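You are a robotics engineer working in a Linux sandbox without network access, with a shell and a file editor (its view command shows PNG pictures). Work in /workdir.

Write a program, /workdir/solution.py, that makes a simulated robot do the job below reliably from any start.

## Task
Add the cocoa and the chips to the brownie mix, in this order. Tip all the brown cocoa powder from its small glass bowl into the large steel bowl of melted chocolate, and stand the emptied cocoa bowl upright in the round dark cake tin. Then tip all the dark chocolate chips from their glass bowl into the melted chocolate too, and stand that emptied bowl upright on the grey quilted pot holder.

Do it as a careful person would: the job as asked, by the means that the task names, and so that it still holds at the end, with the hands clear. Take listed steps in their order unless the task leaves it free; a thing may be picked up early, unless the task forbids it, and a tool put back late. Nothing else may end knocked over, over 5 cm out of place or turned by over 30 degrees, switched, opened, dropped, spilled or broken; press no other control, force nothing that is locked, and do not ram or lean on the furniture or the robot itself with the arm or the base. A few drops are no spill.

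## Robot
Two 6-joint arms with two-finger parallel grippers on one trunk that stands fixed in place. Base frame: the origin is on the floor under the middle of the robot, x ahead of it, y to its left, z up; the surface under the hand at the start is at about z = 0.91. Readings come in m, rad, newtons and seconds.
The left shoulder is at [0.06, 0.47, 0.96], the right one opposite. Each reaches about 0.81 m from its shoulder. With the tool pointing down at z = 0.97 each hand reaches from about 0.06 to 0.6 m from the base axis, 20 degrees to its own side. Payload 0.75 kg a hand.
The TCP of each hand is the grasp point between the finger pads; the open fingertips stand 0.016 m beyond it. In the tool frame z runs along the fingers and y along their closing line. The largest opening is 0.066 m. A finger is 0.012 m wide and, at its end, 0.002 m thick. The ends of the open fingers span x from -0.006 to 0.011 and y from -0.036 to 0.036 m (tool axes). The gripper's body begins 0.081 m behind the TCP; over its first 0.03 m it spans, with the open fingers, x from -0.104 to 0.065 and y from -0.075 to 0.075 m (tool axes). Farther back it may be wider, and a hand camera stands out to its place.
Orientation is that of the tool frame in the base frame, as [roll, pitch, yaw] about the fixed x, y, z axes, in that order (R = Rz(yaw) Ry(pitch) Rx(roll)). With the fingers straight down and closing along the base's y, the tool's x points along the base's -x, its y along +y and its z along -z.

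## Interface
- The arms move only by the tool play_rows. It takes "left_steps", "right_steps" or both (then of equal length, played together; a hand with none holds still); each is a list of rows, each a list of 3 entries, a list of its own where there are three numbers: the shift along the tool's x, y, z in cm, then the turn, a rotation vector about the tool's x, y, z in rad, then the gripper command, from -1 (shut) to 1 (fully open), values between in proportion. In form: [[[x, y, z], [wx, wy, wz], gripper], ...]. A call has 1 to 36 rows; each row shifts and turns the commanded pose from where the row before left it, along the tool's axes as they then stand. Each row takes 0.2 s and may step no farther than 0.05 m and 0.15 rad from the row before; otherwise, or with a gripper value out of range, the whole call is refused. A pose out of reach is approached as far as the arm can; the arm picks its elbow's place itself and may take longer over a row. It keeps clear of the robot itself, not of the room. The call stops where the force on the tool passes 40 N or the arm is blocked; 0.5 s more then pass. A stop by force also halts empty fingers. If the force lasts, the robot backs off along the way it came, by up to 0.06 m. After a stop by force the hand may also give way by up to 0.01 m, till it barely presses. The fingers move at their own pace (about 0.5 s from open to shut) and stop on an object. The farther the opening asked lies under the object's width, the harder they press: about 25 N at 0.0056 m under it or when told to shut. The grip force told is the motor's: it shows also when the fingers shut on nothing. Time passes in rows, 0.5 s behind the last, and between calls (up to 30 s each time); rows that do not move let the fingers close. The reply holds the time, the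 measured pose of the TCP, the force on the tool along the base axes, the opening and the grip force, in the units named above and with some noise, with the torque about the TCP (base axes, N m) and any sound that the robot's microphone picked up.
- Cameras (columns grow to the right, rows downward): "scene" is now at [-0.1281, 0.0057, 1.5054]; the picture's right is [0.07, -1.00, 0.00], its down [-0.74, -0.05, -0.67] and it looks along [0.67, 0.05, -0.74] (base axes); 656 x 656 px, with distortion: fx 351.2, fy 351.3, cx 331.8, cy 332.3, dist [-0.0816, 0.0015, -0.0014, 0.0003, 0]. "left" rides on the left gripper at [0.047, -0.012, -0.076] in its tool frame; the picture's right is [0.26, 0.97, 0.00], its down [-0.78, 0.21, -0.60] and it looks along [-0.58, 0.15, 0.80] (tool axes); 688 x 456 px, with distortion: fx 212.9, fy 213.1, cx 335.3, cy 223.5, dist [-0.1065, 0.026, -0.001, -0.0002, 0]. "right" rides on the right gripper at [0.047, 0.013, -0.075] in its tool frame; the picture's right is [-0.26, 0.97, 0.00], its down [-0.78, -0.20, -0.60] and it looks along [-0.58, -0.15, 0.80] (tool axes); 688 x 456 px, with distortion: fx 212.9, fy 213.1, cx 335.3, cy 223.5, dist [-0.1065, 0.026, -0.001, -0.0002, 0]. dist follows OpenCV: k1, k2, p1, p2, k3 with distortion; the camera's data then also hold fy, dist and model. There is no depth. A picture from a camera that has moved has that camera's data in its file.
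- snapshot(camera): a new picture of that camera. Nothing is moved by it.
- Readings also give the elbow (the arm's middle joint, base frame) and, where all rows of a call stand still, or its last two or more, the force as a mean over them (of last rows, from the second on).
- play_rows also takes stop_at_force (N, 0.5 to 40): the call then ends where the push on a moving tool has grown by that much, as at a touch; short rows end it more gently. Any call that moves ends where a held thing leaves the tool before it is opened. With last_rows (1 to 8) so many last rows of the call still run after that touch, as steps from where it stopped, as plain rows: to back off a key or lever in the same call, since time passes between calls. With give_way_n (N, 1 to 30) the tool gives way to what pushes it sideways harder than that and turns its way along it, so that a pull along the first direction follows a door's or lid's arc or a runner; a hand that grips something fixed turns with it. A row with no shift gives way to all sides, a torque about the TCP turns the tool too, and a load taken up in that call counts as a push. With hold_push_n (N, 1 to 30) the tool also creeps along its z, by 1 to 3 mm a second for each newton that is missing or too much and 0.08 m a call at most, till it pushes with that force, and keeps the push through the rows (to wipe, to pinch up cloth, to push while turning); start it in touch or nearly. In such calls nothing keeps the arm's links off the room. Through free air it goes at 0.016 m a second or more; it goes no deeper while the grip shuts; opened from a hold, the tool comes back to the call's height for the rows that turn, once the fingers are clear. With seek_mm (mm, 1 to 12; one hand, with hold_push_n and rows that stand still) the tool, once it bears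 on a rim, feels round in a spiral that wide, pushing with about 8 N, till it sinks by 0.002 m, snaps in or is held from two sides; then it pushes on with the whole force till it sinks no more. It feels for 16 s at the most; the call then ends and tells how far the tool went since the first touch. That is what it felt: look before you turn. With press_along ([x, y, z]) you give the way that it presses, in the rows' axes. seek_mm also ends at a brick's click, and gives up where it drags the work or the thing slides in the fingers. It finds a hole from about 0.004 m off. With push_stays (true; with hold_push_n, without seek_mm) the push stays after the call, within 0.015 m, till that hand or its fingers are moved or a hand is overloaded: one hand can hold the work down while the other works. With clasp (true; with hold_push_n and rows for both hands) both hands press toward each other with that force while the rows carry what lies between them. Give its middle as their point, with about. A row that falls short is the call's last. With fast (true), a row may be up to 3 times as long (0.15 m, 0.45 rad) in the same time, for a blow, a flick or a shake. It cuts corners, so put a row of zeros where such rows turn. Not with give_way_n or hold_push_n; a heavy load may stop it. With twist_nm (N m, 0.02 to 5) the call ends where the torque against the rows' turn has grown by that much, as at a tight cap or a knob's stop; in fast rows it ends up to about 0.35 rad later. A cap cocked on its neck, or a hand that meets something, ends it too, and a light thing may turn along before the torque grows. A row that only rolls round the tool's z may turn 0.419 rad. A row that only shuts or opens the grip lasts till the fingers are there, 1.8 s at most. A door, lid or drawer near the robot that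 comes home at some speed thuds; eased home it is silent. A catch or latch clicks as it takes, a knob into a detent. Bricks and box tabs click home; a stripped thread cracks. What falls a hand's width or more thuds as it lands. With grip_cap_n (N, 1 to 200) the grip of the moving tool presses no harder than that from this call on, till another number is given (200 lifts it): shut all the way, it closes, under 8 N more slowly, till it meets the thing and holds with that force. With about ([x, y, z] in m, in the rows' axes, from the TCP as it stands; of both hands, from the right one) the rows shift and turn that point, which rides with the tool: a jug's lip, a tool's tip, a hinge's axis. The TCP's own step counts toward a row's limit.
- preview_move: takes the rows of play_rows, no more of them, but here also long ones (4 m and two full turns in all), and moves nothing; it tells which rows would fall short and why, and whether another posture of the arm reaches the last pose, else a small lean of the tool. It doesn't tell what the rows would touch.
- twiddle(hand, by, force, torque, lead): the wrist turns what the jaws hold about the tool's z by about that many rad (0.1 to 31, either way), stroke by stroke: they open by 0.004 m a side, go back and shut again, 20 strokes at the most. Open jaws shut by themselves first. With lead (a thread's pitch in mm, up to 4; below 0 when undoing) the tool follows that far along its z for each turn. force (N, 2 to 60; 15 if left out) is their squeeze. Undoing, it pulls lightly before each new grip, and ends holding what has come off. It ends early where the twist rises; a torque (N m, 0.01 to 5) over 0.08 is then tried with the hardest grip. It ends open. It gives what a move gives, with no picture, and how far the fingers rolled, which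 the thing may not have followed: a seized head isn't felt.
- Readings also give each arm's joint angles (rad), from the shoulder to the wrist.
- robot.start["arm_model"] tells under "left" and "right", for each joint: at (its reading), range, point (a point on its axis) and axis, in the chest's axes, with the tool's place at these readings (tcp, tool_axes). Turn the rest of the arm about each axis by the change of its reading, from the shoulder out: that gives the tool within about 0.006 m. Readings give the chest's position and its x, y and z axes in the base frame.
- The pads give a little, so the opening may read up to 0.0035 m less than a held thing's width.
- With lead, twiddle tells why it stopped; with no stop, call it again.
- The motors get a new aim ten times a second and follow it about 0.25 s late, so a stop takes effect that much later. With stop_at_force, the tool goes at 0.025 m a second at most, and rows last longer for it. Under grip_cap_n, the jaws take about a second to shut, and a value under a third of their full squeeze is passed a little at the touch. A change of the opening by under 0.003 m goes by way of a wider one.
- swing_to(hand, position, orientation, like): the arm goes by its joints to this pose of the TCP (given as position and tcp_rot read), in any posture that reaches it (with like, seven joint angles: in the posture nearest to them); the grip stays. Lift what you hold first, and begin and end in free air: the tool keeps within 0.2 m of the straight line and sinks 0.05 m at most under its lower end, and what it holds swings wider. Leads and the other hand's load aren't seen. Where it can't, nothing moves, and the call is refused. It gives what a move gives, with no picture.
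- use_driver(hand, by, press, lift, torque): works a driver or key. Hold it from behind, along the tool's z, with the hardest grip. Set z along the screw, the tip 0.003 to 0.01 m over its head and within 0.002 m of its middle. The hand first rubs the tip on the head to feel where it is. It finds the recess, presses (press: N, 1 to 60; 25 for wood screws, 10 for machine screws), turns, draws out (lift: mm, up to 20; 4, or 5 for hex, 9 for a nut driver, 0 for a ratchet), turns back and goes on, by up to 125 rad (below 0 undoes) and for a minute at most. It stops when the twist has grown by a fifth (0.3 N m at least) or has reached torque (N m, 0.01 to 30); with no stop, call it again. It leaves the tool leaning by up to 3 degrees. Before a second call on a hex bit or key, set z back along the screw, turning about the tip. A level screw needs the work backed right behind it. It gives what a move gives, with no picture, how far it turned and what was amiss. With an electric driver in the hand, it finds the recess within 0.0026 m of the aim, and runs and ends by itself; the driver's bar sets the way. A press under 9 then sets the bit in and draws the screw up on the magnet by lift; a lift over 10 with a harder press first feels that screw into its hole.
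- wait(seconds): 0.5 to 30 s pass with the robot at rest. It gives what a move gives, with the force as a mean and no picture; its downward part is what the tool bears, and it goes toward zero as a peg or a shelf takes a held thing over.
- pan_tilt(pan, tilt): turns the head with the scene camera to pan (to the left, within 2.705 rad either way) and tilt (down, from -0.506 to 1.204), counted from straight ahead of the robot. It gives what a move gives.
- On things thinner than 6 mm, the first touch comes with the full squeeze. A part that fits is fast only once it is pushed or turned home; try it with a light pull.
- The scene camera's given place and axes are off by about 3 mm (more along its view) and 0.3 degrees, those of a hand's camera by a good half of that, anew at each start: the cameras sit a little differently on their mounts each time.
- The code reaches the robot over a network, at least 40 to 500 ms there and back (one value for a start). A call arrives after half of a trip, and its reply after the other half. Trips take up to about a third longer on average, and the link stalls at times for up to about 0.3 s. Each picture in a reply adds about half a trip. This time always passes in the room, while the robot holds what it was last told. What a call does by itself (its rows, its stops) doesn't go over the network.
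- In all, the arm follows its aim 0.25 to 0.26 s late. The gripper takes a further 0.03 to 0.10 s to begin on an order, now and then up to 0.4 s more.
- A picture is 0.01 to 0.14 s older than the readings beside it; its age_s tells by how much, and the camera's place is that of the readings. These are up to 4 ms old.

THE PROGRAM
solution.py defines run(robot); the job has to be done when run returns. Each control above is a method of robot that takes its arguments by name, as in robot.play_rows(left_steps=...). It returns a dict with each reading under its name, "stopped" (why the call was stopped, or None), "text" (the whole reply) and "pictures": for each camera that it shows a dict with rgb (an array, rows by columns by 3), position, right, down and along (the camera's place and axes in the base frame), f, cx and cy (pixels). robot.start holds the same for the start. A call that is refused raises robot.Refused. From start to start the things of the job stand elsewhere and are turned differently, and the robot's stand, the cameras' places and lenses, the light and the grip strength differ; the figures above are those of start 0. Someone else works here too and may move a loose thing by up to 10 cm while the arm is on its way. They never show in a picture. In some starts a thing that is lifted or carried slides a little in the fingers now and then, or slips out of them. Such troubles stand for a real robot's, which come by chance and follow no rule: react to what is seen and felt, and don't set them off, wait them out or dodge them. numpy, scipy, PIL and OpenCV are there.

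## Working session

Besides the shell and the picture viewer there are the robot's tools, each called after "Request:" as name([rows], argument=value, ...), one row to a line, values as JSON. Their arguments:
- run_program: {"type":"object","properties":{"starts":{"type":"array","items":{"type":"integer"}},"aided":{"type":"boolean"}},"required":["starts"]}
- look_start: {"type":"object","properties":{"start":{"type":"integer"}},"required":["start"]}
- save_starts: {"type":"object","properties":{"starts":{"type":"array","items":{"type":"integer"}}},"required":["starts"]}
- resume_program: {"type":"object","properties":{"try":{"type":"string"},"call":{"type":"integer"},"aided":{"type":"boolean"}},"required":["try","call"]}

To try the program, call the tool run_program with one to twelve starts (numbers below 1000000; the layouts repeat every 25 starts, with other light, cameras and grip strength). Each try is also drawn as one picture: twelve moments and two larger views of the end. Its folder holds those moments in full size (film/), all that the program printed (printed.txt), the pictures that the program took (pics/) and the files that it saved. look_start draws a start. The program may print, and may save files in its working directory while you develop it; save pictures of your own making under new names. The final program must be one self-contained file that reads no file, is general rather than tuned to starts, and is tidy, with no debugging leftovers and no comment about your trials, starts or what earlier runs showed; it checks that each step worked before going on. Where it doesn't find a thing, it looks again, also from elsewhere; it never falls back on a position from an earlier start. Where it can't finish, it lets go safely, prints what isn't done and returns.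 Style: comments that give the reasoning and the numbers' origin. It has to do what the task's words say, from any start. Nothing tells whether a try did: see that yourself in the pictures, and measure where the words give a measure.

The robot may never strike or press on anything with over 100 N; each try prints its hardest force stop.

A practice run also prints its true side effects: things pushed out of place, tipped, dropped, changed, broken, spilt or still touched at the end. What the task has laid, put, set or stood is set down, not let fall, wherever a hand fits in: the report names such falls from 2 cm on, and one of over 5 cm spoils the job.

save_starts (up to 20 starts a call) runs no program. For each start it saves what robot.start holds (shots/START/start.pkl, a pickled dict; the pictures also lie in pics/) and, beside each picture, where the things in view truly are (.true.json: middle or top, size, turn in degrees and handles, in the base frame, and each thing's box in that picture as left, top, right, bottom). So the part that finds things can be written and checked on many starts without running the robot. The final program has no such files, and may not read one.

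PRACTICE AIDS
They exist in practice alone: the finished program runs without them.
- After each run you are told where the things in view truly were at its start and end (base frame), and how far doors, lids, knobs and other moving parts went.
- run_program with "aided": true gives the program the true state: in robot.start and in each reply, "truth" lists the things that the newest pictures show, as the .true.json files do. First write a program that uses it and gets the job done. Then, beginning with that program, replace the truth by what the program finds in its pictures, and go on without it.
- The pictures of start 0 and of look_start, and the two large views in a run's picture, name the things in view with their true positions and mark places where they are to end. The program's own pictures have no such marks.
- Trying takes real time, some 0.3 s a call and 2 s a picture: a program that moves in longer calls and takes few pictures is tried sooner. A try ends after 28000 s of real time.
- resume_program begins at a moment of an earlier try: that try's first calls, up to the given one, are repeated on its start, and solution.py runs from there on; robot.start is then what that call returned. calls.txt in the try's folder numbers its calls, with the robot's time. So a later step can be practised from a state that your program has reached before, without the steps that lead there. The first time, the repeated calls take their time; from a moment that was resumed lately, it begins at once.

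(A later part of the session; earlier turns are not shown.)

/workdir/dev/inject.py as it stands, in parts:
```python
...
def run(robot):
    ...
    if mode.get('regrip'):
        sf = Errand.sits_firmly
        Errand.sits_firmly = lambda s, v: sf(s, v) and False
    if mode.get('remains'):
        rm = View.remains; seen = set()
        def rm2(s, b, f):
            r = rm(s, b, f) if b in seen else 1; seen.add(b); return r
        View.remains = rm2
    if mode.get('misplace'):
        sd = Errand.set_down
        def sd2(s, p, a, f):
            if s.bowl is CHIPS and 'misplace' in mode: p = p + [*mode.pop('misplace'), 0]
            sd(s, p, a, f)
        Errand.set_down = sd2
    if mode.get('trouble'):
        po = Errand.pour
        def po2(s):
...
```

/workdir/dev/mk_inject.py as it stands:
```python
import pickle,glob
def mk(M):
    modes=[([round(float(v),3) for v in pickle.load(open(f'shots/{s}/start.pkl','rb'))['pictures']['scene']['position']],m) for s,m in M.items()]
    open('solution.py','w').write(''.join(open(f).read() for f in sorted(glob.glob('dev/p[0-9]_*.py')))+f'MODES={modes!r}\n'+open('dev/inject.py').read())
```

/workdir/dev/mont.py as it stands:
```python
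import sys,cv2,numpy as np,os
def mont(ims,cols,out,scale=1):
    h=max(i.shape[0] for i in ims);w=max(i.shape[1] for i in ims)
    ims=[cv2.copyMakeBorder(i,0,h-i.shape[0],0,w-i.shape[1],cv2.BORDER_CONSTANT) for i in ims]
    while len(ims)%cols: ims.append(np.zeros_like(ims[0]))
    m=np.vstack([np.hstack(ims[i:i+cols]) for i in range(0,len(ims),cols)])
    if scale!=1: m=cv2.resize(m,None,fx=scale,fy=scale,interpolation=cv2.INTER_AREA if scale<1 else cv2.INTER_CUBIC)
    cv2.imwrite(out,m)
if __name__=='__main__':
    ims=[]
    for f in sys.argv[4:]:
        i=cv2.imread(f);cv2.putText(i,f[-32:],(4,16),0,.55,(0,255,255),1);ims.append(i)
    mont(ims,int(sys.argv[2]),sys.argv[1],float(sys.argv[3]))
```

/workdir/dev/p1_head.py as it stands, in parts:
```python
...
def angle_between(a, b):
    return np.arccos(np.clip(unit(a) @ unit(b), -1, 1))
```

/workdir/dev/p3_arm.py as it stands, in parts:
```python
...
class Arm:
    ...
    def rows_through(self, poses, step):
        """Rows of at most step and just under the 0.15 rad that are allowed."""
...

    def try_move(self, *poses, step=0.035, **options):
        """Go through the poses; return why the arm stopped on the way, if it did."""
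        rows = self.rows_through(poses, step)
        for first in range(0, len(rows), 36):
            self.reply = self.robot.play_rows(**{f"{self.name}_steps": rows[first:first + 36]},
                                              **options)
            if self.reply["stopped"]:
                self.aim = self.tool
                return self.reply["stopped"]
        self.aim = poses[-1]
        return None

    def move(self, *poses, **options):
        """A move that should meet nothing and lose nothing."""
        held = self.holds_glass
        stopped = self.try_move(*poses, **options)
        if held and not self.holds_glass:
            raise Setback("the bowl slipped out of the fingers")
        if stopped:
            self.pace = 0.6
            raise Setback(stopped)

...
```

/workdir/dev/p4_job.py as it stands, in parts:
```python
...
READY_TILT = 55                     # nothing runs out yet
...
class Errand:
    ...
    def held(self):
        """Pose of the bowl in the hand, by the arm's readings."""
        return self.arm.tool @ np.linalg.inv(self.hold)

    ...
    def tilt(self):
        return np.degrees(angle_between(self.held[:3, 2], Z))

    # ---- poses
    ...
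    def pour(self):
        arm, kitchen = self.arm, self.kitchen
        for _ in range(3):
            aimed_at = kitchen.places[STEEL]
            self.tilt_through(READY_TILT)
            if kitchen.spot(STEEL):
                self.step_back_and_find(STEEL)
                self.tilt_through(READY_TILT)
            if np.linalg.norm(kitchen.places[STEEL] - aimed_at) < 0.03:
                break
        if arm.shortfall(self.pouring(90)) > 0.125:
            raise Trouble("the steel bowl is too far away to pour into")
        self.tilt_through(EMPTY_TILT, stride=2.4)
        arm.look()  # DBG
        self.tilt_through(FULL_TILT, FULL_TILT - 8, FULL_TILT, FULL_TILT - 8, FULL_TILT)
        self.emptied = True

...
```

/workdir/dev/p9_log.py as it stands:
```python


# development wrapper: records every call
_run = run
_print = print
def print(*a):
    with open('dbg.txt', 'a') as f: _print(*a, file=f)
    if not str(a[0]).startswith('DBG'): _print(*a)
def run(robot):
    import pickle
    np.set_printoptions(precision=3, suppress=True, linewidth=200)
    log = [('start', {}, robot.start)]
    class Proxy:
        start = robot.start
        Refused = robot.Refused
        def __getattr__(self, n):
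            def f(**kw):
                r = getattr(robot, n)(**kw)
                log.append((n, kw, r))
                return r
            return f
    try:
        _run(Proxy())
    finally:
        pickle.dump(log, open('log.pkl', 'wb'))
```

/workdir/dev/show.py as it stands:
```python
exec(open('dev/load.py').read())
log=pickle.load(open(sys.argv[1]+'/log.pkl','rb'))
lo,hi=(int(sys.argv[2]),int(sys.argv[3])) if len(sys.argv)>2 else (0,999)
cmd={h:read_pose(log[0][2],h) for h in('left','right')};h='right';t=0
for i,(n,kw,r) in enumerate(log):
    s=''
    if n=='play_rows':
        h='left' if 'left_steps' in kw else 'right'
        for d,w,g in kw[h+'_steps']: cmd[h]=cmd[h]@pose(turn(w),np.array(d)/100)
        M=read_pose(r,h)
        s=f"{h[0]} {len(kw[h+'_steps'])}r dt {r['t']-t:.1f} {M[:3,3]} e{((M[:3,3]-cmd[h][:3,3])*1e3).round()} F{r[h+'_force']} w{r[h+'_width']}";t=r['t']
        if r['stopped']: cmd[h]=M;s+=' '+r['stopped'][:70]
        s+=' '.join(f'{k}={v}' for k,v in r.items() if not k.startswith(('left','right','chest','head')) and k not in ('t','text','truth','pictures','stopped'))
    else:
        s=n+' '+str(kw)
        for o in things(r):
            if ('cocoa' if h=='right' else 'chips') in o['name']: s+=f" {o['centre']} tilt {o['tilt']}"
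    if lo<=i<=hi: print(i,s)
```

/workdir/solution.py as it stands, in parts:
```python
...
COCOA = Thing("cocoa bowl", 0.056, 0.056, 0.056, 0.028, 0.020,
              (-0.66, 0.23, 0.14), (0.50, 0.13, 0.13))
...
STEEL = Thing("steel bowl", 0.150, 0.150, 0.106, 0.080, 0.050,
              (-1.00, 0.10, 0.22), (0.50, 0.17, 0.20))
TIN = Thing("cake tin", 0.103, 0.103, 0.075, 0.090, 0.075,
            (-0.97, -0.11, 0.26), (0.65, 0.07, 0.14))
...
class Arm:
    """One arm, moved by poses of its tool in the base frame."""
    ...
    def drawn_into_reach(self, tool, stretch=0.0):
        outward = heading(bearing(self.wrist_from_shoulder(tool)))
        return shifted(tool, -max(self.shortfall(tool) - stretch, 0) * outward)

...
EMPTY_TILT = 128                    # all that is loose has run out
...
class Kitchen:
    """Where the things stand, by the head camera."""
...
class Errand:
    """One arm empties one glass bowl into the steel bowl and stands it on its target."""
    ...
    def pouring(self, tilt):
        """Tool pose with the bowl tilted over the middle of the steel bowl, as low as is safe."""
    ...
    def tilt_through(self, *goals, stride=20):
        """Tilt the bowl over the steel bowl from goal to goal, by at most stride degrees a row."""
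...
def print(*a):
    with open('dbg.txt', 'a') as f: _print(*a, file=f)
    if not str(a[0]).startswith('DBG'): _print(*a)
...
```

```bash
cd /workdir; cat dev/r_pour.py; head -c 600 dev/model.txt; echo; cat dev/load.py; cat runs/016_start27/dbg.txt; nproc; ls -la --time-style=full-iso runs/016_start27/pics runs/016_start28/pics | head -60
```

```text
def run(robot):
    class P:
        start={**MODEL,**{k:v for k,v in robot.wait(seconds=.5).items() if k!='pictures'}}
        play_rows=staticmethod(robot.play_rows);snapshot=staticmethod(robot.snapshot)
    a=Arm(P,'right');a.opening=0
    k=Kitchen(P);k.places[STEEL]=np.array([.438,-.002,.91])
    e=Errand(k,a,COCOA,TIN,.004)
    a.aim=a.drawn_into_reach(e.pouring(55))
    a.move(*[a.drawn_into_reach(shifted(e.pouring(t),.12*Z)) for t in np.arange(55,148,4)])
    robot.snapshot(camera='scene')
{'arm_model': {'left': {'at': [0.0014, -0.33702, 0.0, 1.58633, -0.00122, 1.90136, 0.00279], 'range': [[-3.05433, 3.05433], [-1.81514, 1.22173], [0.0, 0.0], [0.03491, 3.10669], [-3.05433, 3.05433], [-1.8326, 2.19911], [-3.05433, 3.05433]], 'point': [[0.06, 0.47, -0.048], [0.06, 0.47, 0.0], [0.06, 0.47, 0.0], [0.017, 0.4701, 0.3028], [0.2068, 0.4698, 0.366], [0.3016, 0.4696, 0.3976], [0.3007, 0.4698, 0.2929]], 'axis': [[0.0, 0.0, -1.0], [0.0015, 1.0, 0.0], [0.0, 0.0, 0.0], [0.0015, 1.0, 0.0], [-0.9488, 0.0014, -0.316], [0.0011, 1.0, 0.0012], [0.009, -0.0012, 1.0]], 'slides': [False, False, False
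import sys,pickle,glob,json,time
sys.path.insert(0,'dev')
from mont import mont
from lib0 import things,where,read_pose
exec(''.join(open(f).read() for f in sorted(glob.glob('dev/p[0-8]_*.py'))))
np.set_printoptions(precision=3,suppress=True,linewidth=150)
KEY={'cocoa':COCOA,'chips':CHIPS,'steel':STEEL,'tin':TIN,'holder':HOLDER}
def drawrim(v,b,Ps,S=2,crop=True):
    im=cv2.resize(v.camera['rgb'][...,::-1],None,fx=S,fy=S,interpolation=cv2.INTER_CUBIC)
    for P,col in zip(Ps,[(0,255,0),(0,0,255),(255,0,0)]):
        U=v.project(transform(P,heading(np.linspace(0,6.283,80))*(b.radius-RIM_TUBE)))
        for u in U: cv2.circle(im,tuple(((u+.5)*S).astype(int)),1,col,-1)
    if crop:
        c=((U.min(0)+U.max(0))/2*S);im=cv2.getRectSubPix(im,(int(300*S),int(260*S)),tuple(c.astype(float)))
    return im
mode {'off': {'cocoa bowl': (0, 0.1), 'chips bowl': (0, -0.1), 'cake tin': (0.1, 0), 'pot holder': (0.1, 0)}}
DBG spot steel bowl [ 0.438 -0.048  0.91 ] 0.87 1.0
DBG spot cake tin [ 0.528 -0.304  0.91 ] 0.71 1.0
DBG spot cocoa bowl [ 0.304 -0.284  0.91 ] 0.6 1.0
DBG above [ 0.43 -0.07  0.91] 0.21689124405384064 0.1954023 -130.46086409406715
Setback with the cocoa bowl: the hand camera does not show the cocoa bowl
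DBG spot steel bowl [ 0.438 -0.048  0.91 ] 0.87 1.0
DBG spot cake tin [ 0.528 -0.304  0.91 ] 0.72 0.99
DBG spot cocoa bowl [ 0.304 -0.284  0.91 ] 0.61 1.0
DBG above [ 0.31  -0.286  0.91 ] 0.555844783782959 0.99343187 -142.66353465818628
DBG fit1 [ 0.31  -0.289  0.96 ] [-0.877  0.562] 0.50395364
DBG fit2 [ 0.306 -0.287  0.962] [-0.103 -0.788] 0.51496756
DBG hold 0.41 slide 7 depth 2
DBG spot steel bowl [ 0.438 -0.048  0.91 ] 0.67 0.98
Giving up: the controller broke the call off; the robot may have moved
DBG touch 231 stopped in row 2 (
DBG touch -6 stopped in row 4 (
Not done: the cocoa bowl is not emptied into the steel bowl
Not done: the cocoa bowl does not stand at the cake tin
Not done: the chips bowl is not emptied into the steel bowl
Not done: the chips bowl does not stand at the pot holder
2
runs/016_start27/pics:
total 5688
drwxr-xr-x 2 agent agent   4096 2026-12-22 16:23:24.496109762 +0000 .
drwxr-xr-x 4 agent agent   4096 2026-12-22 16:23:39.508335248 +0000 ..
-rw-r--r-- 1 agent agent    274 1970-01-01 00:00:00.000000000 +0000 000_left.json
-rw-r--r-- 1 agent agent 392617 1970-01-01 00:00:00.000000000 +0000 000_left.png
-rw-r--r-- 1 agent agent    277 1970-01-01 00:00:00.000000000 +0000 000_right.json
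-rw-r--r-- 1 agent agent 409041 1970-01-01 00:00:00.000000000 +0000 000_right.png
-rw-r--r-- 1 agent agent    278 1970-01-01 00:00:00.000000000 +0000 000_scene.json
-rw-r--r-- 1 agent agent 513162 1970-01-01 00:00:00.000000000 +0000 000_scene.png
-rw-r--r-- 1 agent agent    278 1970-01-01 00:00:00.000000000 +0000 001_scene.json
-rw-r--r-- 1 agent agent 513533 1970-01-01 00:00:00.000000000 +0000 001_scene.png
-rw-r--r-- 1 agent agent    279 1970-01-01 00:00:00.000000000 +0000 003_right.json
-rw-r--r-- 1 agent agent 391679 1970-01-01 00:00:00.000000000 +0000 003_right.png
-rw-r--r-- 1 agent agent    277 1970-01-01 00:00:00.000000000 +0000 007_scene.json
-rw-r--r-- 1 agent agent 513082 1970-01-01 00:00:00.000000000 +0000 007_scene.png
-rw-r--r-- 1 agent agent    281 1970-01-01 00:00:00.000000000 +0000 009_right.json
-rw-r--r-- 1 agent agent 417809 1970-01-01 00:00:00.000000000 +0000 009_right.png
-rw-r--r-- 1 agent agent    281 1970-01-01 00:00:00.000000000 +0000 012_right.json
-rw-r--r-- 1 agent agent 390313 1970-01-01 00:00:00.000000000 +0000 012_right.png
-rw-r--r-- 1 agent agent    281 1970-01-01 00:00:00.000000000 +0000 014_right.json
-rw-r--r-- 1 agent agent 389448 1970-01-01 00:00:00.000000000 +0000 014_right.png
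-rw-r--r-- 1 agent agent    278 1970-01-01 00:00:00.000000000 +0000 018_right.json
-rw-r--r-- 1 agent agent 394795 1970-01-01 00:00:00.000000000 +0000 018_right.png
-rw-r--r-- 1 agent agent    278 1970-01-01 00:00:00.000000000 +0000 020_scene.json
-rw-r--r-- 1 agent agent 515853 1970-01-01 00:00:00.000000000 +0000 020_scene.png
-rw-r--r-- 1 agent agent    281 1970-01-01 00:00:00.000000000 +0000 030_right.json
-rw-r--r-- 1 agent agent 378335 1970-01-01 00:00:00.000000000 +0000 030_right.png
-rw-r--r-- 1 agent agent    278 1970-01-01 00:00:00.000000000 +0000 035_scene.json
-rw-r--r-- 1 agent agent 513548 1970-01-01 00:00:00.000000000 +0000 035_scene.png

runs/016_start28/pics:
total 11640
drwxr-xr-x 2 agent agent   4096 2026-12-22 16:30:16.766880812 +0000 .
drwxr-xr-x 4 agent agent   4096 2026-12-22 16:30:46.496355661 +0000 ..
-rw-r--r-- 1 agent agent    276 1970-01-01 00:00:00.000000000 +0000 000_left.json
-rw-r--r-- 1 agent agent 403642 1970-01-01 00:00:00.000000000 +0000 000_left.png
-rw-r--r-- 1 agent agent    276 1970-01-01 00:00:00.000000000 +0000 000_right.json
-rw-r--r-- 1 agent agent 397707 1970-01-01 00:00:00.000000000 +0000 000_right.png
-rw-r--r-- 1 agent agent    278 1970-01-01 00:00:00.000000000 +0000 000_scene.json
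-rw-r--r-- 1 agent agent 513433 1970-01-01 00:00:00.000000000 +0000 000_scene.png
-rw-r--r-- 1 agent agent    277 1970-01-01 00:00:00.000000000 +0000 001_scene.json
-rw-r--r-- 1 agent agent 513326 1970-01-01 00:00:00.000000000 +0000 001_scene.png
-rw-r--r-- 1 agent agent    280 1970-01-01 00:00:00.000000000 +0000 003_right.json
-rw-r--r-- 1 agent agent 394076 1970-01-01 00:00:00.000000000 +0000 003_right.png
-rw-r--r-- 1 agent agent    281 1970-01-01 00:00:00.000000000 +0000 006_right.json
-rw-r--r-- 1 agent agent 388731 1970-01-01 00:00:00.000000000 +0000 006_right.png
-rw-r--r-- 1 agent agent    280 1970-01-01 00:00:00.000000000 +0000 009_right.json
-rw-r--r-- 1 agent agent 377398 1970-01-01 00:00:00.000000000 +0000 009_right.png
-rw-r--r-- 1 agent agent    278 1970-01-01 00:00:00.000000000 +0000 011_right.json
-rw-r--r-- 1 agent agent 386121 1970-01-01 00:00:00.000000000 +0000 011_right.png
-rw-r--r-- 1 agent agent    280 1970-01-01 00:00:00.000000000 +0000 015_right.json
-rw-r--r-- 1 agent agent 400088 1970-01-01 00:00:00.000000000 +0000 015_right.png
-rw-r--r-- 1 agent agent    278 1970-01-01 00:00:00.000000000 +0000 018_scene.json
-rw-r--r-- 1 agent agent 515082 1970-01-01 00:00:00.000000000 +0000 018_scene.png
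-rw-r--r-- 1 agent agent    277 1970-01-01 00:00:00.000000000 +0000 021_right.json
-rw-r--r-- 1 agent agent 388325 1970-01-01 00:00:00.000000000 +0000 021_right.png
-rw-r--r-- 1 agent agent    279 1970-01-01 00:00:00.000000000 +0000 026_right.json
-rw-r--r-- 1 agent agent 399760 1970-01-01 00:00:00.000000000 +0000 026_right.png
-rw-r--r-- 1 agent agent    278 1970-01-01 00:00:00.000000000 +0000 029_right.json
```

```bash
cd /workdir; cat > dev/r_pour2.py <<'E'
def run(robot):
    import time
    class P:
        start={**MODEL,**{k:v for k,v in robot.wait(seconds=.5).items() if k!='pictures'}}
        play_rows=staticmethod(robot.play_rows);snapshot=staticmethod(robot.snapshot)
    a=Arm(P,'right');a.opening=0
    k=Kitchen(P);k.places[STEEL]=np.array([.438,-.048,.91])
    e=Errand(k,a,COCOA,TIN,.004)
    a.aim=a.drawn_into_reach(e.pouring(55))
    t0=time.time();print('t',P.start['t'],'tilt',e.tilt)
    try:
        e.tilt_through(EMPTY_TILT,stride=2.4)
    except robot.Refused as x:
        print('refused',repr(x))
    print('real',time.time()-t0);t0=time.time()
    a.reply=robot.wait(seconds=.5)
    print('real',time.time()-t0,'t',a.reply['t'],'tilt',e.tilt)
    print(a.reply['text'][:900])
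    robot.snapshot(camera='right');robot.snapshot(camera='scene')
E
(cat dev/p[0-8]_*.py; echo -n "MODEL="; cat dev/model.txt; echo; cat dev/r_pour2.py) > solution.py; python3 -c "import solution"
```

```text
(no output)
```

Request:
resume_program(try="016_start27", call=17, aided=true)

```text
start 27: the program ran to its end; ended at 38 s after 5 calls; force stops 0; side effects: cocoa bowl tipped; cocoa bowl is still touched; picture: runs/017_start27/film.png
truly, at the start (base frame, m): small glass bowl of cocoa middle [0.309, -0.288, 0.938], turned 11.0 degrees; large steel mixing bowl middle [0.44, -0.05, 0.963], turned -90.0 degrees; cake tin top [0.53, -0.31, 0.914], turned -90.0 degrees; glass bowl of chocolate chips middle [0.316, 0.214, 0.943], turned 35.0 degrees; pot holder middle [0.537, 0.218, 0.916], turned -85.0 degrees; cake tin middle [0.53, -0.31, 0.947], turned -90.0 degrees; kitchen scale tare button middle [0.544, 0.695, 0.929], slid to -0.0 (shut 0.0, open 0.002); large glass bowl of sugar middle [0.655, 0.47, 0.963], turned -90.0 degrees; top left bench unit drawer middle [0.467, 0.565, 0.779], slid to 0.0 (shut 0.0, open 0.475)
truly, at the end (base frame, m): small glass bowl of cocoa middle [0.427, -0.037, 1.127], turned 141.0 degrees; large steel mixing bowl middle [0.44, -0.05, 0.963], turned -90.0 degrees; cake tin top [0.53, -0.31, 0.914], turned -90.0 degrees; glass bowl of chocolate chips middle [0.316, 0.214, 0.943], turned 35.0 degrees; pot holder middle [0.537, 0.218, 0.916], turned -85.0 degrees; cake tin middle [0.53, -0.31, 0.947], turned -90.0 degrees; kitchen scale tare button middle [0.544, 0.695, 0.929], slid to -0.0 (shut 0.0, open 0.002); large glass bowl of sugar middle [0.655, 0.47, 0.963], turned -90.0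 degrees; steel balloon whisk middle [0.752, 0.045, 0.935], turned -89.0 degrees; top left bench unit drawer middle [0.467, 0.565, 0.779], slid to 0.0 (shut 0.0, open 0.475)
truly, parts that move: kitchen scale tare button slides from 0 (shut) to 2 (open) mm: -0 at the start, -0 to -0 on the way, -0 at the end; top left bench unit drawer slides from 0 (shut) to 475 (open) mm: 0 at the start, 0 to 0 on the way, 0 at the end; top right bench unit drawer slides from 0 (shut) to 475 (open) mm: 0 at the start, 0 to 0 on the way, 0 at the end
t 29.3 tilt 53.41347734363018
refused Refused('the controller broke the call off; the robot may have moved')
real 508.0172846317291
real 48.89155197143555 t 37.5 tilt 119.46554682940855
t: 37.5
left_position: [0.3, 0.4702, 1.1578]
left_tcp_rot: [3.141, -0.01, 3.141]
left_force: [-0.2, 0.0, -0.6]
left_mean force: [-0.27, -0.15, -0.5]
left_wrist_torque: [0.01, 0.0, -0.01]
left_width: 0.066
left_grip_force: 0.0
left_joint angles: [-0.002, -0.335, 0.0, 1.585, 0.0, 1.904, 0.0]
left_elbow: [0.0187, 0.4719, 1.2633]
right_position: [0.4346, -0.081, 1.1703]
right_tcp_rot: [1.311, 0.16, -3.075]
right_force: [-6.6, -4.4, -5.8]
right_mean force: [-7.29, -5.15, -6.15]
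right_wrist_torque: [0.22, -0.02, 0.26]
right_width: 0.0028
right_grip_force: 33.0
right_joint angles: [0.463, 0.353, 0.0, 1.562, 1.941, 1.339, -0.6]
right_elbow: [0.2036, -0.3987, 1.2196]
chest position: [-0.0001, -0.0002, 0.96]
chest axes: [[1.0, 0.0, 0.0], [0.0, 1.0, 0.0], [0.0, 0.0, 1.0]]
head pan, tilt: [-0.056, 0.864]
```

```bash
cd /workdir; python3 - <<'E'
import re
p='dev/p3_arm.py';s=open(p).read()
old=s[s.index("    def try_move"):s.index("    def move(")]
new='''    def play(self, rows, **options):
        """Play rows; return why the arm stopped on the way, if it did."""
        try:
            self.reply = self.robot.play_rows(**{f"{self.name}_steps": rows}, **options)
            return self.reply["stopped"]
        except self.robot.Refused as refusal:       # it may have been broken off half way
            self.reply = self.robot.wait(seconds=0.5)
            return str(refusal)

    def try_move(self, *poses, step=0.035, **options):
        """Go through the poses; return why the arm stopped on the way, if it did."""
        rows = self.rows_through(poses, step)
        for first in range(0, len(rows), 36):
            if stopped := self.play(rows[first:first + 36], **options):
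                self.aim = self.tool
                return stopped
        self.aim = poses[-1]
        return None

'''
open(p,'w').write(s.replace(old,new))
p='dev/p4_job.py';s=open(p).read()
s=s.replace('''        self.tilt_through(EMPTY_TILT, stride=2.4)
''','''        for tilt in np.linspace(READY_TILT, EMPTY_TILT, 6)[1:]:
            self.tilt_through(tilt, stride=4)
''')
open(p,'w').write(s)
p='dev/p9_log.py';s=open(p).read()
s=s.replace('''                r = getattr(robot, n)(**kw)
''','''                t0 = time.time()
                try:
                    r = getattr(robot, n)(**kw)
                except robot.Refused as x:
                    print('REFUSED', len(log), n, round(time.time() - t0), x); raise
                r['real'] = round(time.time() - t0)
''').replace('import pickle','import pickle, time')
open(p,'w').write(s)
E
grep -n "def tilt_through" -A12 dev/p4_job.py
```

```text
213:    def tilt_through(self, *goals, stride=20):
214-        """Tilt the bowl over the steel bowl from goal to goal, by at most stride degrees a row."""
215-        arm = self.arm
216-        tilts = [max(self.tilt, CARRY_TILT)]
217-        for goal in goals:
218-            tilts += list(np.linspace(tilts[-1], goal, 2 + int(abs(goal - tilts[-1]) / stride))[1:])
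219-        stretch = np.clip(arm.shortfall(self.pouring(90)) - 0.04, 0, 0.02)
220-        arm.move(*(arm.drawn_into_reach(self.pouring(tilt), stretch * (tilt > READY_TILT))
221-                   for tilt in tilts))
222-
223-    def step_back_and_find(self, thing):
224-        self.arm.move(self.carried(*self.origin))
225-        self.kitchen.find(thing)
```

```bash
cd /workdir; python3 - <<'E'
p='dev/p4_job.py';s=open(p).read()
s=s.replace('''        return np.degrees(angle_between(self.held[:3, 2], Z))
''','''        """The bowl's tilt as last commanded, in degrees."""
        return np.degrees(angle_between(self.arm.aim[:3, :3] @ self.hold[2, :3], Z))
''')
open(p,'w').write(s)
exec(open('dev/mk_inject.py').read())
mk({25:{'off': {'cake tin': (-0.1, 0), 'pot holder': (-0.1, 0)}},
    26:{'off': {'cake tin': (0, -0.1), 'pot holder': (0, 0.1)}},
    27:{'off': {'cake tin': (0.1, 0), 'pot holder': (0.1, 0)}},
    32:{},
    33:{'remains':1},
    34:{'misplace':(-.1,.03)},
    35:{'trouble':1}})
E
for s in 29 30 31 32 33 34 35 36; do head -1 runs/016_start$s/printed.txt; done
```

```text
mode {'off': {'steel bowl': (0.07, 0.07)}, 'hide': 1}
mode {'regrip': 1}
mode {'remains': 1, 'pan': 1}
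mode {}
mode {'misplace': (-0.085, 0.02)}
mode {'misplace': (-0.16, 0.04)}
mode {'trouble': 1}
mode {'miss': 1}
```

Request:
run_program(starts=[25,26,27,32,33,34,35], aided=true)

```text
start 25: the program ran to its end; ended at 116 s after 71 calls; force stops 0; side effects: none; picture: runs/018_start25/film.png
truly, at the start (base frame, m): small glass bowl of cocoa middle [0.376, -0.215, 0.938], turned 133.0 degrees; large steel mixing bowl middle [0.49, 0.05, 0.963], turned -90.0 degrees; cake tin top [0.58, -0.21, 0.914], turned -90.0 degrees; glass bowl of chocolate chips middle [0.355, 0.309, 0.943], turned -163.0 degrees; pot holder middle [0.624, 0.312, 0.916], turned 85.0 degrees; cake tin middle [0.58, -0.21, 0.947], turned -90.0 degrees; top right bench unit drawer middle [0.517, -0.565, 0.779], slid to 0.0 (shut 0.0, open 0.475)
truly, at the end (base frame, m): small glass bowl of cocoa middle [0.591, -0.21, 0.942], turned 120.0 degrees; large steel mixing bowl middle [0.49, 0.05, 0.963], turned -90.0 degrees; glass bowl of chocolate chips middle [0.636, 0.315, 0.953], turned -149.0 degrees; pot holder middle [0.624, 0.312, 0.916], turned 85.0 degrees; cake tin middle [0.58, -0.21, 0.947], turned -90.0 degrees; top right bench unit drawer middle [0.517, -0.565, 0.779], slid to 0.0 (shut 0.0, open 0.475)
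truly, parts that move: top right bench unit drawer slides from 0 (shut) to 475 (open) mm: 0 at the start, 0 to 0 on the way, 0 at the end; top left bench unit drawer slides from 0 (shut) to 475 (open) mm: 0 at the start, 0 to 0 on the way, 0 at the end
mode {'off': {'cake tin': (-0.1, 0), 'pot holder': (-0.1, 0)}}

start 26: the program ran to its end; ended at 160 s after 97 calls; force stops 0; side effects: none; picture: runs/018_start26/film.png
truly, at the start (base frame, m): small glass bowl of cocoa middle [0.404, -0.306, 0.938], turned -159.0 degrees; large steel mixing bowl middle [0.54, 0.0, 0.963], turned -90.0 degrees; cake tin top [0.63, -0.26, 0.914], turned -90.0 degrees; glass bowl of chocolate chips middle [0.416, 0.304, 0.943], turned 54.0 degrees; pot holder middle [0.63, 0.27, 0.916], turned -90.0 degrees; cake tin middle [0.63, -0.26, 0.947], turned -90.0 degrees
truly, at the end (base frame, m): small glass bowl of cocoa middle [0.64, -0.262, 0.942], turned -136.0 degrees; large steel mixing bowl middle [0.54, 0.0, 0.963], turned -90.0 degrees; glass bowl of chocolate chips middle [0.619, 0.287, 0.953], turned 66.0 degrees; pot holder middle [0.63, 0.27, 0.916], turned -90.0 degrees
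truly, parts that move: top right bench unit drawer slides from 0 (shut) to 475 (open) mm: 0 at the start, 0 to 0 on the way, 0 at the end; top left bench unit drawer slides from 0 (shut) to 475 (open) mm: 0 at the start, 0 to 0 on the way, 0 at the end
mode {'off': {'cake tin': (0, -0.1), 'pot holder': (0, 0.1)}}
Setback with the cocoa bowl: the bowl slipped out of the fingers
Setback with the cocoa bowl: the bowl slipped out of the fingers

start 27: the program ran to its end; ended at 112 s after 67 calls; force stops 0; side effects: none; picture: runs/018_start27/film.png
truly, at the start (base frame, m): small glass bowl of cocoa middle [0.309, -0.288, 0.938], turned 11.0 degrees; large steel mixing bowl middle [0.44, -0.05, 0.963], turned -90.0 degrees; cake tin top [0.53, -0.31, 0.914], turned -90.0 degrees; glass bowl of chocolate chips middle [0.316, 0.214, 0.943], turned 35.0 degrees; pot holder middle [0.537, 0.218, 0.916], turned -85.0 degrees; cake tin middle [0.53, -0.31, 0.947], turned -90.0 degrees; kitchen scale tare button middle [0.544, 0.695, 0.929], slid to -0.0 (shut 0.0, open 0.002); large glass bowl of sugar middle [0.655, 0.47, 0.963], turned -90.0 degrees; top left bench unit drawer middle [0.467, 0.565, 0.779], slid to 0.0 (shut 0.0, open 0.475)
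truly, at the end (base frame, m): small glass bowl of cocoa middle [0.547, -0.303, 0.942], turned -14.0 degrees; large steel mixing bowl middle [0.44, -0.05, 0.963], turned -90.0 degrees; cake tin top [0.53, -0.31, 0.914], turned -90.0 degrees; glass bowl of chocolate chips middle [0.526, 0.229, 0.953], turned 56.0 degrees; pot holder middle [0.537, 0.218, 0.916], turned -85.0 degrees; cake tin middle [0.53, -0.31, 0.947], turned -90.0 degrees; kitchen scale tare button middle [0.544, 0.695, 0.929], slid to -0.0 (shut 0.0, open 0.002); large glass bowl of sugar middle [0.655, 0.47, 0.963], turned -90.0 degrees; top left bench unit drawer middle [0.467, 0.565, 0.779], slid to 0.0 (shut 0.0, open 0.475)
truly, parts that move: kitchen scale tare button slides from 0 (shut) to 2 (open) mm: -0 at the start, -0 to -0 on the way, -0 at the end; top left bench unit drawer slides from 0 (shut) to 475 (open) mm: 0 at the start, 0 to 0 on the way, 0 at the end; top right bench unit drawer slides from 0 (shut) to 475 (open) mm: 0 at the start, 0 to 0 on the way, 0 at the end
mode {'off': {'cake tin': (0.1, 0), 'pot holder': (0.1, 0)}}

start 32: the program ran to its end; ended at 108 s after 64 calls; force stops 0; side effects: none; picture: runs/018_start32/film.png
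truly, at the start (base frame, m): small glass bowl of cocoa middle [0.431, -0.266, 0.938], turned -23.0 degrees; large steel mixing bowl middle [0.54, 0.0, 0.963], turned -90.0 degrees; cake tin top [0.63, -0.26, 0.914], turned -90.0 degrees; glass bowl of chocolate chips middle [0.397, 0.331, 0.943], turned -71.0 degrees; pot holder middle [0.66, 0.266, 0.916], turned 85.0 degrees
truly, at the end (base frame, m): small glass bowl of cocoa middle [0.648, -0.256, 0.942], turned -34.0 degrees; large steel mixing bowl middle [0.54, 0.0, 0.963], turned -90.0 degrees; cake tin top [0.63, -0.26, 0.914], turned -90.0 degrees; glass bowl of chocolate chips middle [0.675, 0.268, 0.953], turned -67.0 degrees; pot holder middle [0.661, 0.266, 0.916], turned 85.0 degrees
truly, parts that move: top right bench unit drawer slides from 0 (shut) to 475 (open) mm: 0 at the start, 0 to 0 on the way, 0 at the end; top left bench unit drawer slides from 0 (shut) to 475 (open) mm: 0 at the start, 0 to 0 on the way, 0 at the end
mode {}

start 33: the program ran to its end; ended at 157 s after 85 calls; force stops 0; side effects: none; picture: runs/018_start33/film.png
truly, at the start (base frame, m): small glass bowl of cocoa middle [0.368, -0.327, 0.938], turned -93.0 degrees; large steel mixing bowl middle [0.49, -0.05, 0.963], turned -90.0 degrees; cake tin top [0.606, -0.32, 0.914], turned 180.0 degrees; glass bowl of chocolate chips middle [0.342, 0.25, 0.943], turned 109.0 degrees; pot holder middle [0.58, 0.22, 0.916], turned -90.0 degrees; cake tin middle [0.606, -0.32, 0.947], turned 180.0 degrees; kitchen scale tare button middle [0.594, 0.695, 0.929], slid to -0.0 (shut 0.0, open 0.002); top left bench unit drawer middle [0.517, 0.565, 0.779], slid to 0.0 (shut 0.0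, open 0.475)
truly, at the end (base frame, m): small glass bowl of cocoa middle [0.615, -0.317, 0.942], turned -108.0 degrees; large steel mixing bowl middle [0.49, -0.05, 0.963], turned -90.0 degrees; glass bowl of chocolate chips middle [0.571, 0.229, 0.953], turned 124.0 degrees; pot holder middle [0.58, 0.22, 0.916], turned -90.0 degrees; cake tin middle [0.606, -0.32, 0.947], turned 180.0 degrees; kitchen scale tare button middle [0.594, 0.695, 0.929], slid to -0.0 (shut 0.0, open 0.002); top left bench unit drawer middle [0.517, 0.565, 0.779], slid to 0.0 (shut 0.0, open 0.475); large glass bowl of sugar middle [0.705, 0.47, 0.963], turned -90.0 degrees
truly, parts that move: kitchen scale tare button slides from 0 (shut) to 2 (open) mm: -0 at the start, -0 to -0 on the way, -0 at the end; top left bench unit drawer slides from 0 (shut) to 475 (open) mm: 0 at the start, 0 to 0 on the way, 0 at the end; top right bench unit drawer slides from 0 (shut) to 475 (open) mm: 0 at the start, 0 to 0 on the way, 0 at the end
mode {'remains': 1}
Setback with the cocoa bowl: something is left in the cocoa bowl
Setback with the chips bowl: something is left in the chips bowl

start 34: the program ran to its end; ended at 126 s after 82 calls; force stops 0; side effects: none; picture: runs/018_start34/film.png
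truly, at the start (base frame, m): small glass bowl of cocoa middle [0.375, -0.318, 0.938], turned 20.0 degrees; large steel mixing bowl middle [0.49, -0.05, 0.963], turned -90.0 degrees; cake tin top [0.58, -0.31, 0.914], turned -90.0 degrees; glass bowl of chocolate chips middle [0.361, 0.262, 0.943], turned 6.0 degrees; pot holder middle [0.58, 0.22, 0.916], turned -90.0 degrees; cake tin middle [0.58, -0.31, 0.947], turned -90.0 degrees; kitchen scale tare button middle [0.594, 0.695, 0.929], slid to -0.0 (shut 0.0, open 0.002); top left bench unit drawer middle [0.517, 0.565, 0.779], slid to 0.0 (shut 0.0, open 0.475)
truly, at the end (base frame, m): small glass bowl of cocoa middle [0.599, -0.296, 0.942], turned 17.0 degrees; large steel mixing bowl middle [0.49, -0.05, 0.963], turned -90.0 degrees; cake tin top [0.58, -0.31, 0.914], turned -90.0 degrees; glass bowl of chocolate chips middle [0.568, 0.216, 0.953], turned 18.0 degrees; pot holder middle [0.58, 0.22, 0.916], turned -90.0 degrees; cake tin middle [0.58, -0.31, 0.947], turned -90.0 degrees; kitchen scale tare button middle [0.594, 0.695, 0.929], slid to -0.0 (shut 0.0, open 0.002); top left bench unit drawer middle [0.517, 0.565, 0.779], slid to 0.0 (shut 0.0, open 0.475); large glass bowl of sugar middle [0.705, 0.47, 0.963], turned -90.0 degrees
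truly, parts that move: kitchen scale tare button slides from 0 (shut) to 2 (open) mm: -0 at the start, -0 to -0 on the way, -0 at the end; top left bench unit drawer slides from 0 (shut) to 475 (open) mm: 0 at the start, 0 to 0 on the way, 0 at the end; top right bench unit drawer slides from 0 (shut) to 475 (open) mm: 0 at the start, 0 to 0 on the way, 0 at the end
mode {'misplace': (-0.1, 0.03)}

start 35: the program ran to its end; ended at 89 s after 52 calls; force stops 0; side effects: none; picture: runs/018_start35/film.png
truly, at the start (base frame, m): small glass bowl of cocoa middle [0.293, -0.249, 0.938], turned -150.0 degrees; large steel mixing bowl middle [0.44, 0.0, 0.963], turned -90.0 degrees; cake tin top [0.53, -0.26, 0.914], turned -90.0 degrees; glass bowl of chocolate chips middle [0.303, 0.26, 0.943], turned -28.0 degrees; pot holder middle [0.53, 0.27, 0.916], turned -90.0 degrees; cake tin middle [0.53, -0.26, 0.947], turned -90.0 degrees; large glass bowl of sugar middle [0.655, 0.52, 0.963], turned -90.0 degrees; kitchen scale tare button middle [0.544, 0.745, 0.929], slid to -0.0 (shut 0.0, open 0.002); top left bench unit drawer middle [0.467, 0.615, 0.779], slid to 0.0 (shut 0.0, open 0.475); top right bench unit drawer middle [0.467, -0.615, 0.779], slid to 0.0 (shut 0.0, open 0.475)
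truly, at the end (base frame, m): small glass bowl of cocoa middle [0.534, -0.27, 0.942], turned 179.0 degrees; large steel mixing bowl middle [0.44, 0.0, 0.963], turned -90.0 degrees; glass bowl of chocolate chips middle [0.306, 0.269, 0.943], turned -23.0 degrees; pot holder middle [0.53, 0.27, 0.916], turned -90.0 degrees; cake tin middle [0.526, -0.263, 0.947], turned -90.0 degrees; large glass bowl of sugar middle [0.655, 0.52, 0.963], turned -90.0 degrees; kitchen scale tare button middle [0.544, 0.745, 0.929], slid to -0.0 (shut 0.0, open 0.002); top left bench unit drawer middle [0.467, 0.615, 0.779], slid to 0.0 (shut 0.0, open 0.475); top right bench unit drawer middle [0.467, -0.615, 0.779], slid to 0.0 (shut 0.0, open 0.475)
truly, parts that move: kitchen scale tare button slides from 0 (shut) to 2 (open) mm: -0 at the start, -0 to -0 on the way, -0 at the end; top left bench unit drawer slides from 0 (shut) to 475 (open) mm: 0 at the start, 0 to 0 on the way, 0 at the end; top right bench unit drawer slides from 0 (shut) to 475 (open) mm: 0 at the start, 0 to 0 on the way, 0 at the end
mode {'trouble': 1}
Giving up: test
Not done: the chips bowl is not emptied into the steel bowl
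Not done: the chips bowl does not stand at the pot holder
```

```bash
cd /workdir; python3 - <<'E'
import pickle,glob
for d in sorted(glob.glob('runs/018_*')):
    log=pickle.load(open(d+'/log.pkl','rb'))
    print(d,[(i,n[0],len(kw.get('right_steps',kw.get('left_steps',[]))),r['real']) for i,(n,kw,r) in enumerate(log) if r.get('real',0)>12])
E
python3 dev/show.py runs/018_start26 1 50 | cut -c1-130; grep -v spot runs/018_start26/dbg.txt
```

```text
runs/018_start25 [(11, 'p', 13, 13), (15, 'p', 5, 245), (16, 'p', 5, 115), (17, 'p', 5, 134), (19, 'p', 9, 28), (20, 'p', 25, 14), (47, 'p', 15, 19), (50, 'p', 5, 34), (51, 'p', 5, 76), (52, 'p', 5, 104), (53, 'p', 5, 32), (55, 'p', 9, 28), (56, 'p', 25, 18)]
runs/018_start26 [(11, 'p', 14, 14), (14, 'p', 5, 96), (15, 'p', 5, 201), (16, 'p', 5, 115), (17, 'p', 5, 111), (20, 'p', 25, 14), (56, 'p', 16, 13), (71, 'p', 8, 15), (73, 'p', 14, 18), (76, 'p', 5, 16), (77, 'p', 5, 49), (78, 'p', 5, 96), (79, 'p', 5, 43)]
runs/018_start27 [(11, 'p', 15, 18), (14, 'p', 5, 15), (15, 'p', 5, 190), (16, 'p', 5, 97), (17, 'p', 5, 127), (19, 'p', 9, 26), (20, 'p', 25, 15), (45, 'p', 14, 15), (48, 'p', 5, 23), (49, 'p', 5, 109), (50, 'p', 5, 113), (51, 'p', 5, 20), (54, 'p', 25, 16)]
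runs/018_start32 [(11, 'p', 13, 14), (15, 'p', 5, 133), (16, 'p', 5, 173), (17, 'p', 5, 95), (18, 's', 0, 19), (20, 'p', 25, 20), (43, 'p', 15, 15), (46, 'p', 5, 16), (47, 'p', 5, 42), (48, 'p', 5, 144), (49, 'p', 5, 42), (51, 'p', 9, 34), (52, 'p', 25, 21)]
runs/018_start33 [(11, 'p', 15, 22), (14, 'p', 5, 75), (15, 'p', 5, 142), (16, 'p', 5, 114), (17, 'p', 5, 107), (18, 's', 0, 19), (20, 'p', 25, 14), (32, 'p', 25, 15), (53, 'p', 14, 22), (56, 'p', 5, 25), (57, 'p', 5, 74), (58, 'p', 5, 106), (59, 'p', 5, 23), (62, 'p', 25, 16), (74, 'p', 25, 14)]
runs/018_start34 [(11, 'p', 15, 15), (15, 'p', 5, 194), (16, 'p', 5, 77), (17, 'p', 5, 128), (19, 'p', 9, 28), (20, 'p', 25, 19), (41, 'p', 15, 17), (44, 'p', 5, 13), (45, 'p', 5, 97), (46, 'p', 5, 121), (47, 'p', 5, 94), (49, 'p', 9, 14), (50, 'p', 25, 13)]
runs/018_start35 [(11, 'p', 15, 14), (15, 'p', 5, 210), (16, 'p', 5, 141), (17, 'p', 5, 97), (19, 'p', 9, 56), (20, 'p', 25, 18), (43, 'p', 15, 15), (44, 'p', 7, 15), (45, 'p', 16, 14)]
1 snapshot {'camera': 'scene'} [0.404, -0.306, 0.938] tilt 0
2 r 14r dt 4.4 [ 0.414 -0.251  1.063] e[-2. -3. -1.] F[-9.7, -6.1, -4.4] w0.0398real=7
3 snapshot {'camera': 'right'} [0.404, -0.306, 0.938] tilt 0
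4 r 7r dt 2.7 [ 0.354 -0.342  1.002] e[-0. -0.  5.] F[0.1, 2.4, 5.4] w0.0398real=5
5 snapshot {'camera': 'right'} [0.404, -0.306, 0.938] tilt 0
6 r 5r dt 2.4 [ 0.359 -0.333  0.954] e[ 0. -1.  4.] F[0.7, 0.3, 6.4] w0.0398real=4
7 snapshot {'camera': 'right'} [0.404, -0.306, 0.938] tilt 0
8 r 3r dt 1.8 [ 0.359 -0.333  0.953] e[1. 0. 3.] F[2.1, 2.8, 7.5] w0.0031real=5
9 r 8r dt 2.3 [ 0.357 -0.33   1.103] e[  1.   1. -10.] F[-1.2, -0.5, -8.5] w0.0031real=7
10 snapshot {'camera': 'right'} [0.402, -0.308, 1.086] tilt 6
11 r 14r dt 4.1 [ 0.422 -0.006  1.121] e[ 0. -0. -8.] F[-11.9, -9.1, -5.7] w0.003real=14
12 snapshot {'camera': 'scene'} [0.465, 0.019, 1.11] tilt 60
13 r 5r dt 2.2 [0.455 0.003 1.133] e[ 0.  1. -8.] F[-7.0, -5.4, -1.3] w0.003real=6
14 r 5r dt 1.7 [0.484 0.005 1.147] e[ 0.  1. -9.] F[-5.5, -4.9, -1.0] w0.003real=96
15 r 5r dt 1.7 [ 0.514 -0.003  1.157] e[  1.   2. -10.] F[-17.1, -10.1, -5.5] w0.003real=201
16 r 5r dt 1.7 [ 0.542 -0.019  1.163] e[ 2.  3. -9.] F[-12.1, -5.0, -1.9] w0.003real=115
17 r 5r dt 1.7 [ 0.555 -0.04   1.179] e[ 1.  4. -5.] F[-0.3, 1.1, 3.1] w0.003real=111
18 snapshot {'camera': 'right'} [0.567, -0.01, 1.161] tilt 130
19 r 9r dt 2.7 [ 0.559 -0.069  1.217] e[ 5.  3. -9.] F[-12.3, -5.9, 0.0] w0.003real=5
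20 r 25r dt 5.8 [ 0.389 -0.054  1.1  ] e[  7.   5. -23.] F[15.5, 14.7, 4.1] w0.003real=14
21 r 11r dt 2.9 [ 0.585 -0.363  1.102] e[-3.  1. -4.] F[-20.2, -4.4, -10.2] w0.003real=8
22 snapshot {'camera': 'right'} [0.639, -0.356, 1.086] tilt 7
23 r 5r dt 2.3 [ 0.499 -0.226  1.09 ] e[  6.   1. -22.] F[7.8, 5.1, -3.3] w0.003real=5
24 snapshot {'camera': 'right'} [0.545, -0.203, 1.062] tilt 4
25 r 6r dt 2.3 [ 0.547 -0.055  1.078] e[ -1.  -4. -10.] F[-16.4, -15.2, -8.7] w0.003real=5
26 snapshot {'camera': 'right'} [0.605, -0.017, 1.067] tilt 23
27 r 10r dt 3.0 [ 0.419 -0.241  1.097] e[ 63.  89. -15.] F[-9.0, -7.6, -6.0] w0.0001 stopped in row 9 (right hand): the held thing
28 r 3r dt 1.5 [ 0.42  -0.241  1.097] e[1. 1. 0.] F[-6.8, -4.9, -2.6] w0.0219real=6
29 r 15r dt 3.7 [ 0.305 -0.467  1.151] e[ 4.  3. -7.] F[1.2, 0.4, -8.0] w0.0219real=6
30 snapshot {'camera': 'scene'} [0.485, -0.193, 0.938] tilt 0
31 snapshot {'camera': 'scene'} [0.485, -0.193, 0.938] tilt 0
32 r 15r dt 4.7 [ 0.491 -0.138  1.065] e[2. 0. 1.] F[-16.9, -14.0, -9.7] w0.04real=7
33 snapshot {'camera': 'right'} [0.485, -0.193, 0.938] tilt 0
34 r 7r dt 2.6 [ 0.441 -0.228  1.   ] e[3. 4. 6.] F[0.8, 1.9, 5.7] w0.04real=4
35 snapshot {'camera': 'right'} [0.485, -0.193, 0.938] tilt 0
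36 r 5r dt 2.3 [ 0.448 -0.218  0.955] e[5. 3. 6.] F[2.1, 0.1, 5.7] w0.04real=4
37 snapshot {'camera': 'right'} [0.485, -0.193, 0.938] tilt 0
38 r 3r dt 1.8 [ 0.447 -0.217  0.953] e[4. 4. 3.] F[0.0, -0.6, 3.9] w0.0032real=3
39 r 8r dt 2.6 [ 0.439 -0.235  1.094] e[  4.   4. -18.] F[6.2, 3.2, 7.5] w0.0001 stopped in row 8 (right hand): the held thing lef
40 r 3r dt 1.5 [ 0.439 -0.235  1.093] e[ 0.  0. -1.] F[6.0, 3.3, 5.8] w0.0221real=3
41 r 15r dt 3.6 [ 0.304 -0.469  1.153] e[ 3.  1. -5.] F[9.9, -0.1, 6.5] w0.0221real=8
42 snapshot {'camera': 'scene'} [0.445, -0.225, 0.938] tilt 0
43 snapshot {'camera': 'scene'} [0.445, -0.225, 0.938] tilt 0
44 r 15r dt 4.8 [ 0.453 -0.17   1.062] e[-3. -4. -2.] F[-11.8, -9.1, -5.5] w0.0401real=5
45 snapshot {'camera': 'right'} [0.445, -0.225, 0.938] tilt 0
46 r 7r dt 2.6 [ 0.398 -0.263  1.   ] e[-1.  1.  4.] F[-0.1, 1.3, 5.8] w0.0401real=3
47 snapshot {'camera': 'right'} [0.445, -0.225, 0.938] tilt 0
48 r 5r dt 2.3 [ 0.404 -0.254  0.955] e[0. 1. 4.] F[2.2, 1.0, 5.3] w0.0401real=3
49 snapshot {'camera': 'right'} [0.445, -0.225, 0.938] tilt 0
50 r 3r dt 1.8 [ 0.404 -0.255  0.954] e[1. 1. 3.] F[-0.3, -0.4, 6.0] w0.0029real=4
mode {'off': {'cake tin': (0, -0.1), 'pot holder': (0, 0.1)}}
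DBG above [ 0.412 -0.31   0.91 ] 0.5458230972290039 0.9802956 -154.48491051981168
DBG fit1 [ 0.41  -0.314  0.967] [-0.672  0.505] 0.46890935
DBG fit2 [ 0.403 -0.308  0.963] [-1.991  2.032] 0.5558669
DBG hold 0.46 slide 1 depth 6
DBG hold 0.35 slide 5 depth 4
DBG target [ 0.638 -0.354  0.91 ] [ 0.538 -0.202  0.91 ] 0.2245616763830185 0.92250746 -168.64241794154816
DBG hold 0.35 slide 8 depth 1
DBG target [ 0.538 -0.202  0.91 ] [ 0.58  -0.024  0.91 ] 0.2848812937736511 0.77398014 -150.71286313227944
DBG hold 0.43 slide 14 depth -3
DBG target [ 0.58  -0.024  0.91 ] [ 0.534 -0.018  0.91 ] 0.4009864926338196 0.00063002045 -139.3742145537316
Setback with the cocoa bowl: the bowl slipped out of the fingers
DBG above [ 0.491 -0.195  0.91 ] 0.5176474452018738 1.0 -147.23943950625113
DBG fit1 [ 0.49  -0.198  0.963] [-0.346 -0.431] 0.43739495
DBG fit2 [ 0.485 -0.193  0.962] [-2.602  2.024] 0.5301066
Setback with the cocoa bowl: the bowl slipped out of the fingers
DBG above [ 0.451 -0.228  0.91 ] 0.5506410598754883 1.0 -147.93300820600956
DBG fit1 [ 0.452 -0.231  0.965] [0.17  0.653] 0.49254704
DBG fit2 [ 0.445 -0.225  0.963] [-2.036  2.004] 0.5569444
DBG hold 0.45 slide 6 depth 4
DBG hold 0.48 slide 5 depth 4
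DBG target [ 0.64  -0.256  0.91 ] [ 0.632 -0.266  0.91 ] 0.3751295208930969 0.9023468 -159.7389837316149
DBG touch 4 stopped in row 11 
DBG touch 4 stopped in row 3 (
DBG stands [ 0.643 -0.265  0.91 ] 0.5800918340682983 [ 0.635 -0.261  0.91 ]
DBG above [0.42  0.306 0.91 ] 0.571503221988678 0.7404445 155.40068762750104
DBG fit1 [0.417 0.307 0.972] [-0.046 -0.87 ] 0.57197994
DBG fit2 [0.415 0.305 0.971] [0.665 0.343] 0.47564355
DBG hold 0.39 slide 7 depth 4
DBG hold 0.42 slide 15 depth -1
DBG target [0.626 0.374 0.91 ] [0.556 0.35  0.91 ] 0.33930283784866333 0.3843022 170.38344112240307
DBG hold 0.46 slide 18 depth -4
DBG target [0.624 0.27  0.91 ] [0.614 0.282 0.91 ] 0.626948893070221 0.95249945 160.4840127488944
DBG touch -5 stopped in row 9 (
DBG touch -5 stopped in row 2 (
DBG stands [0.618 0.29  0.91 ] 0.6899566054344177 [0.616 0.276 0.91 ]
```

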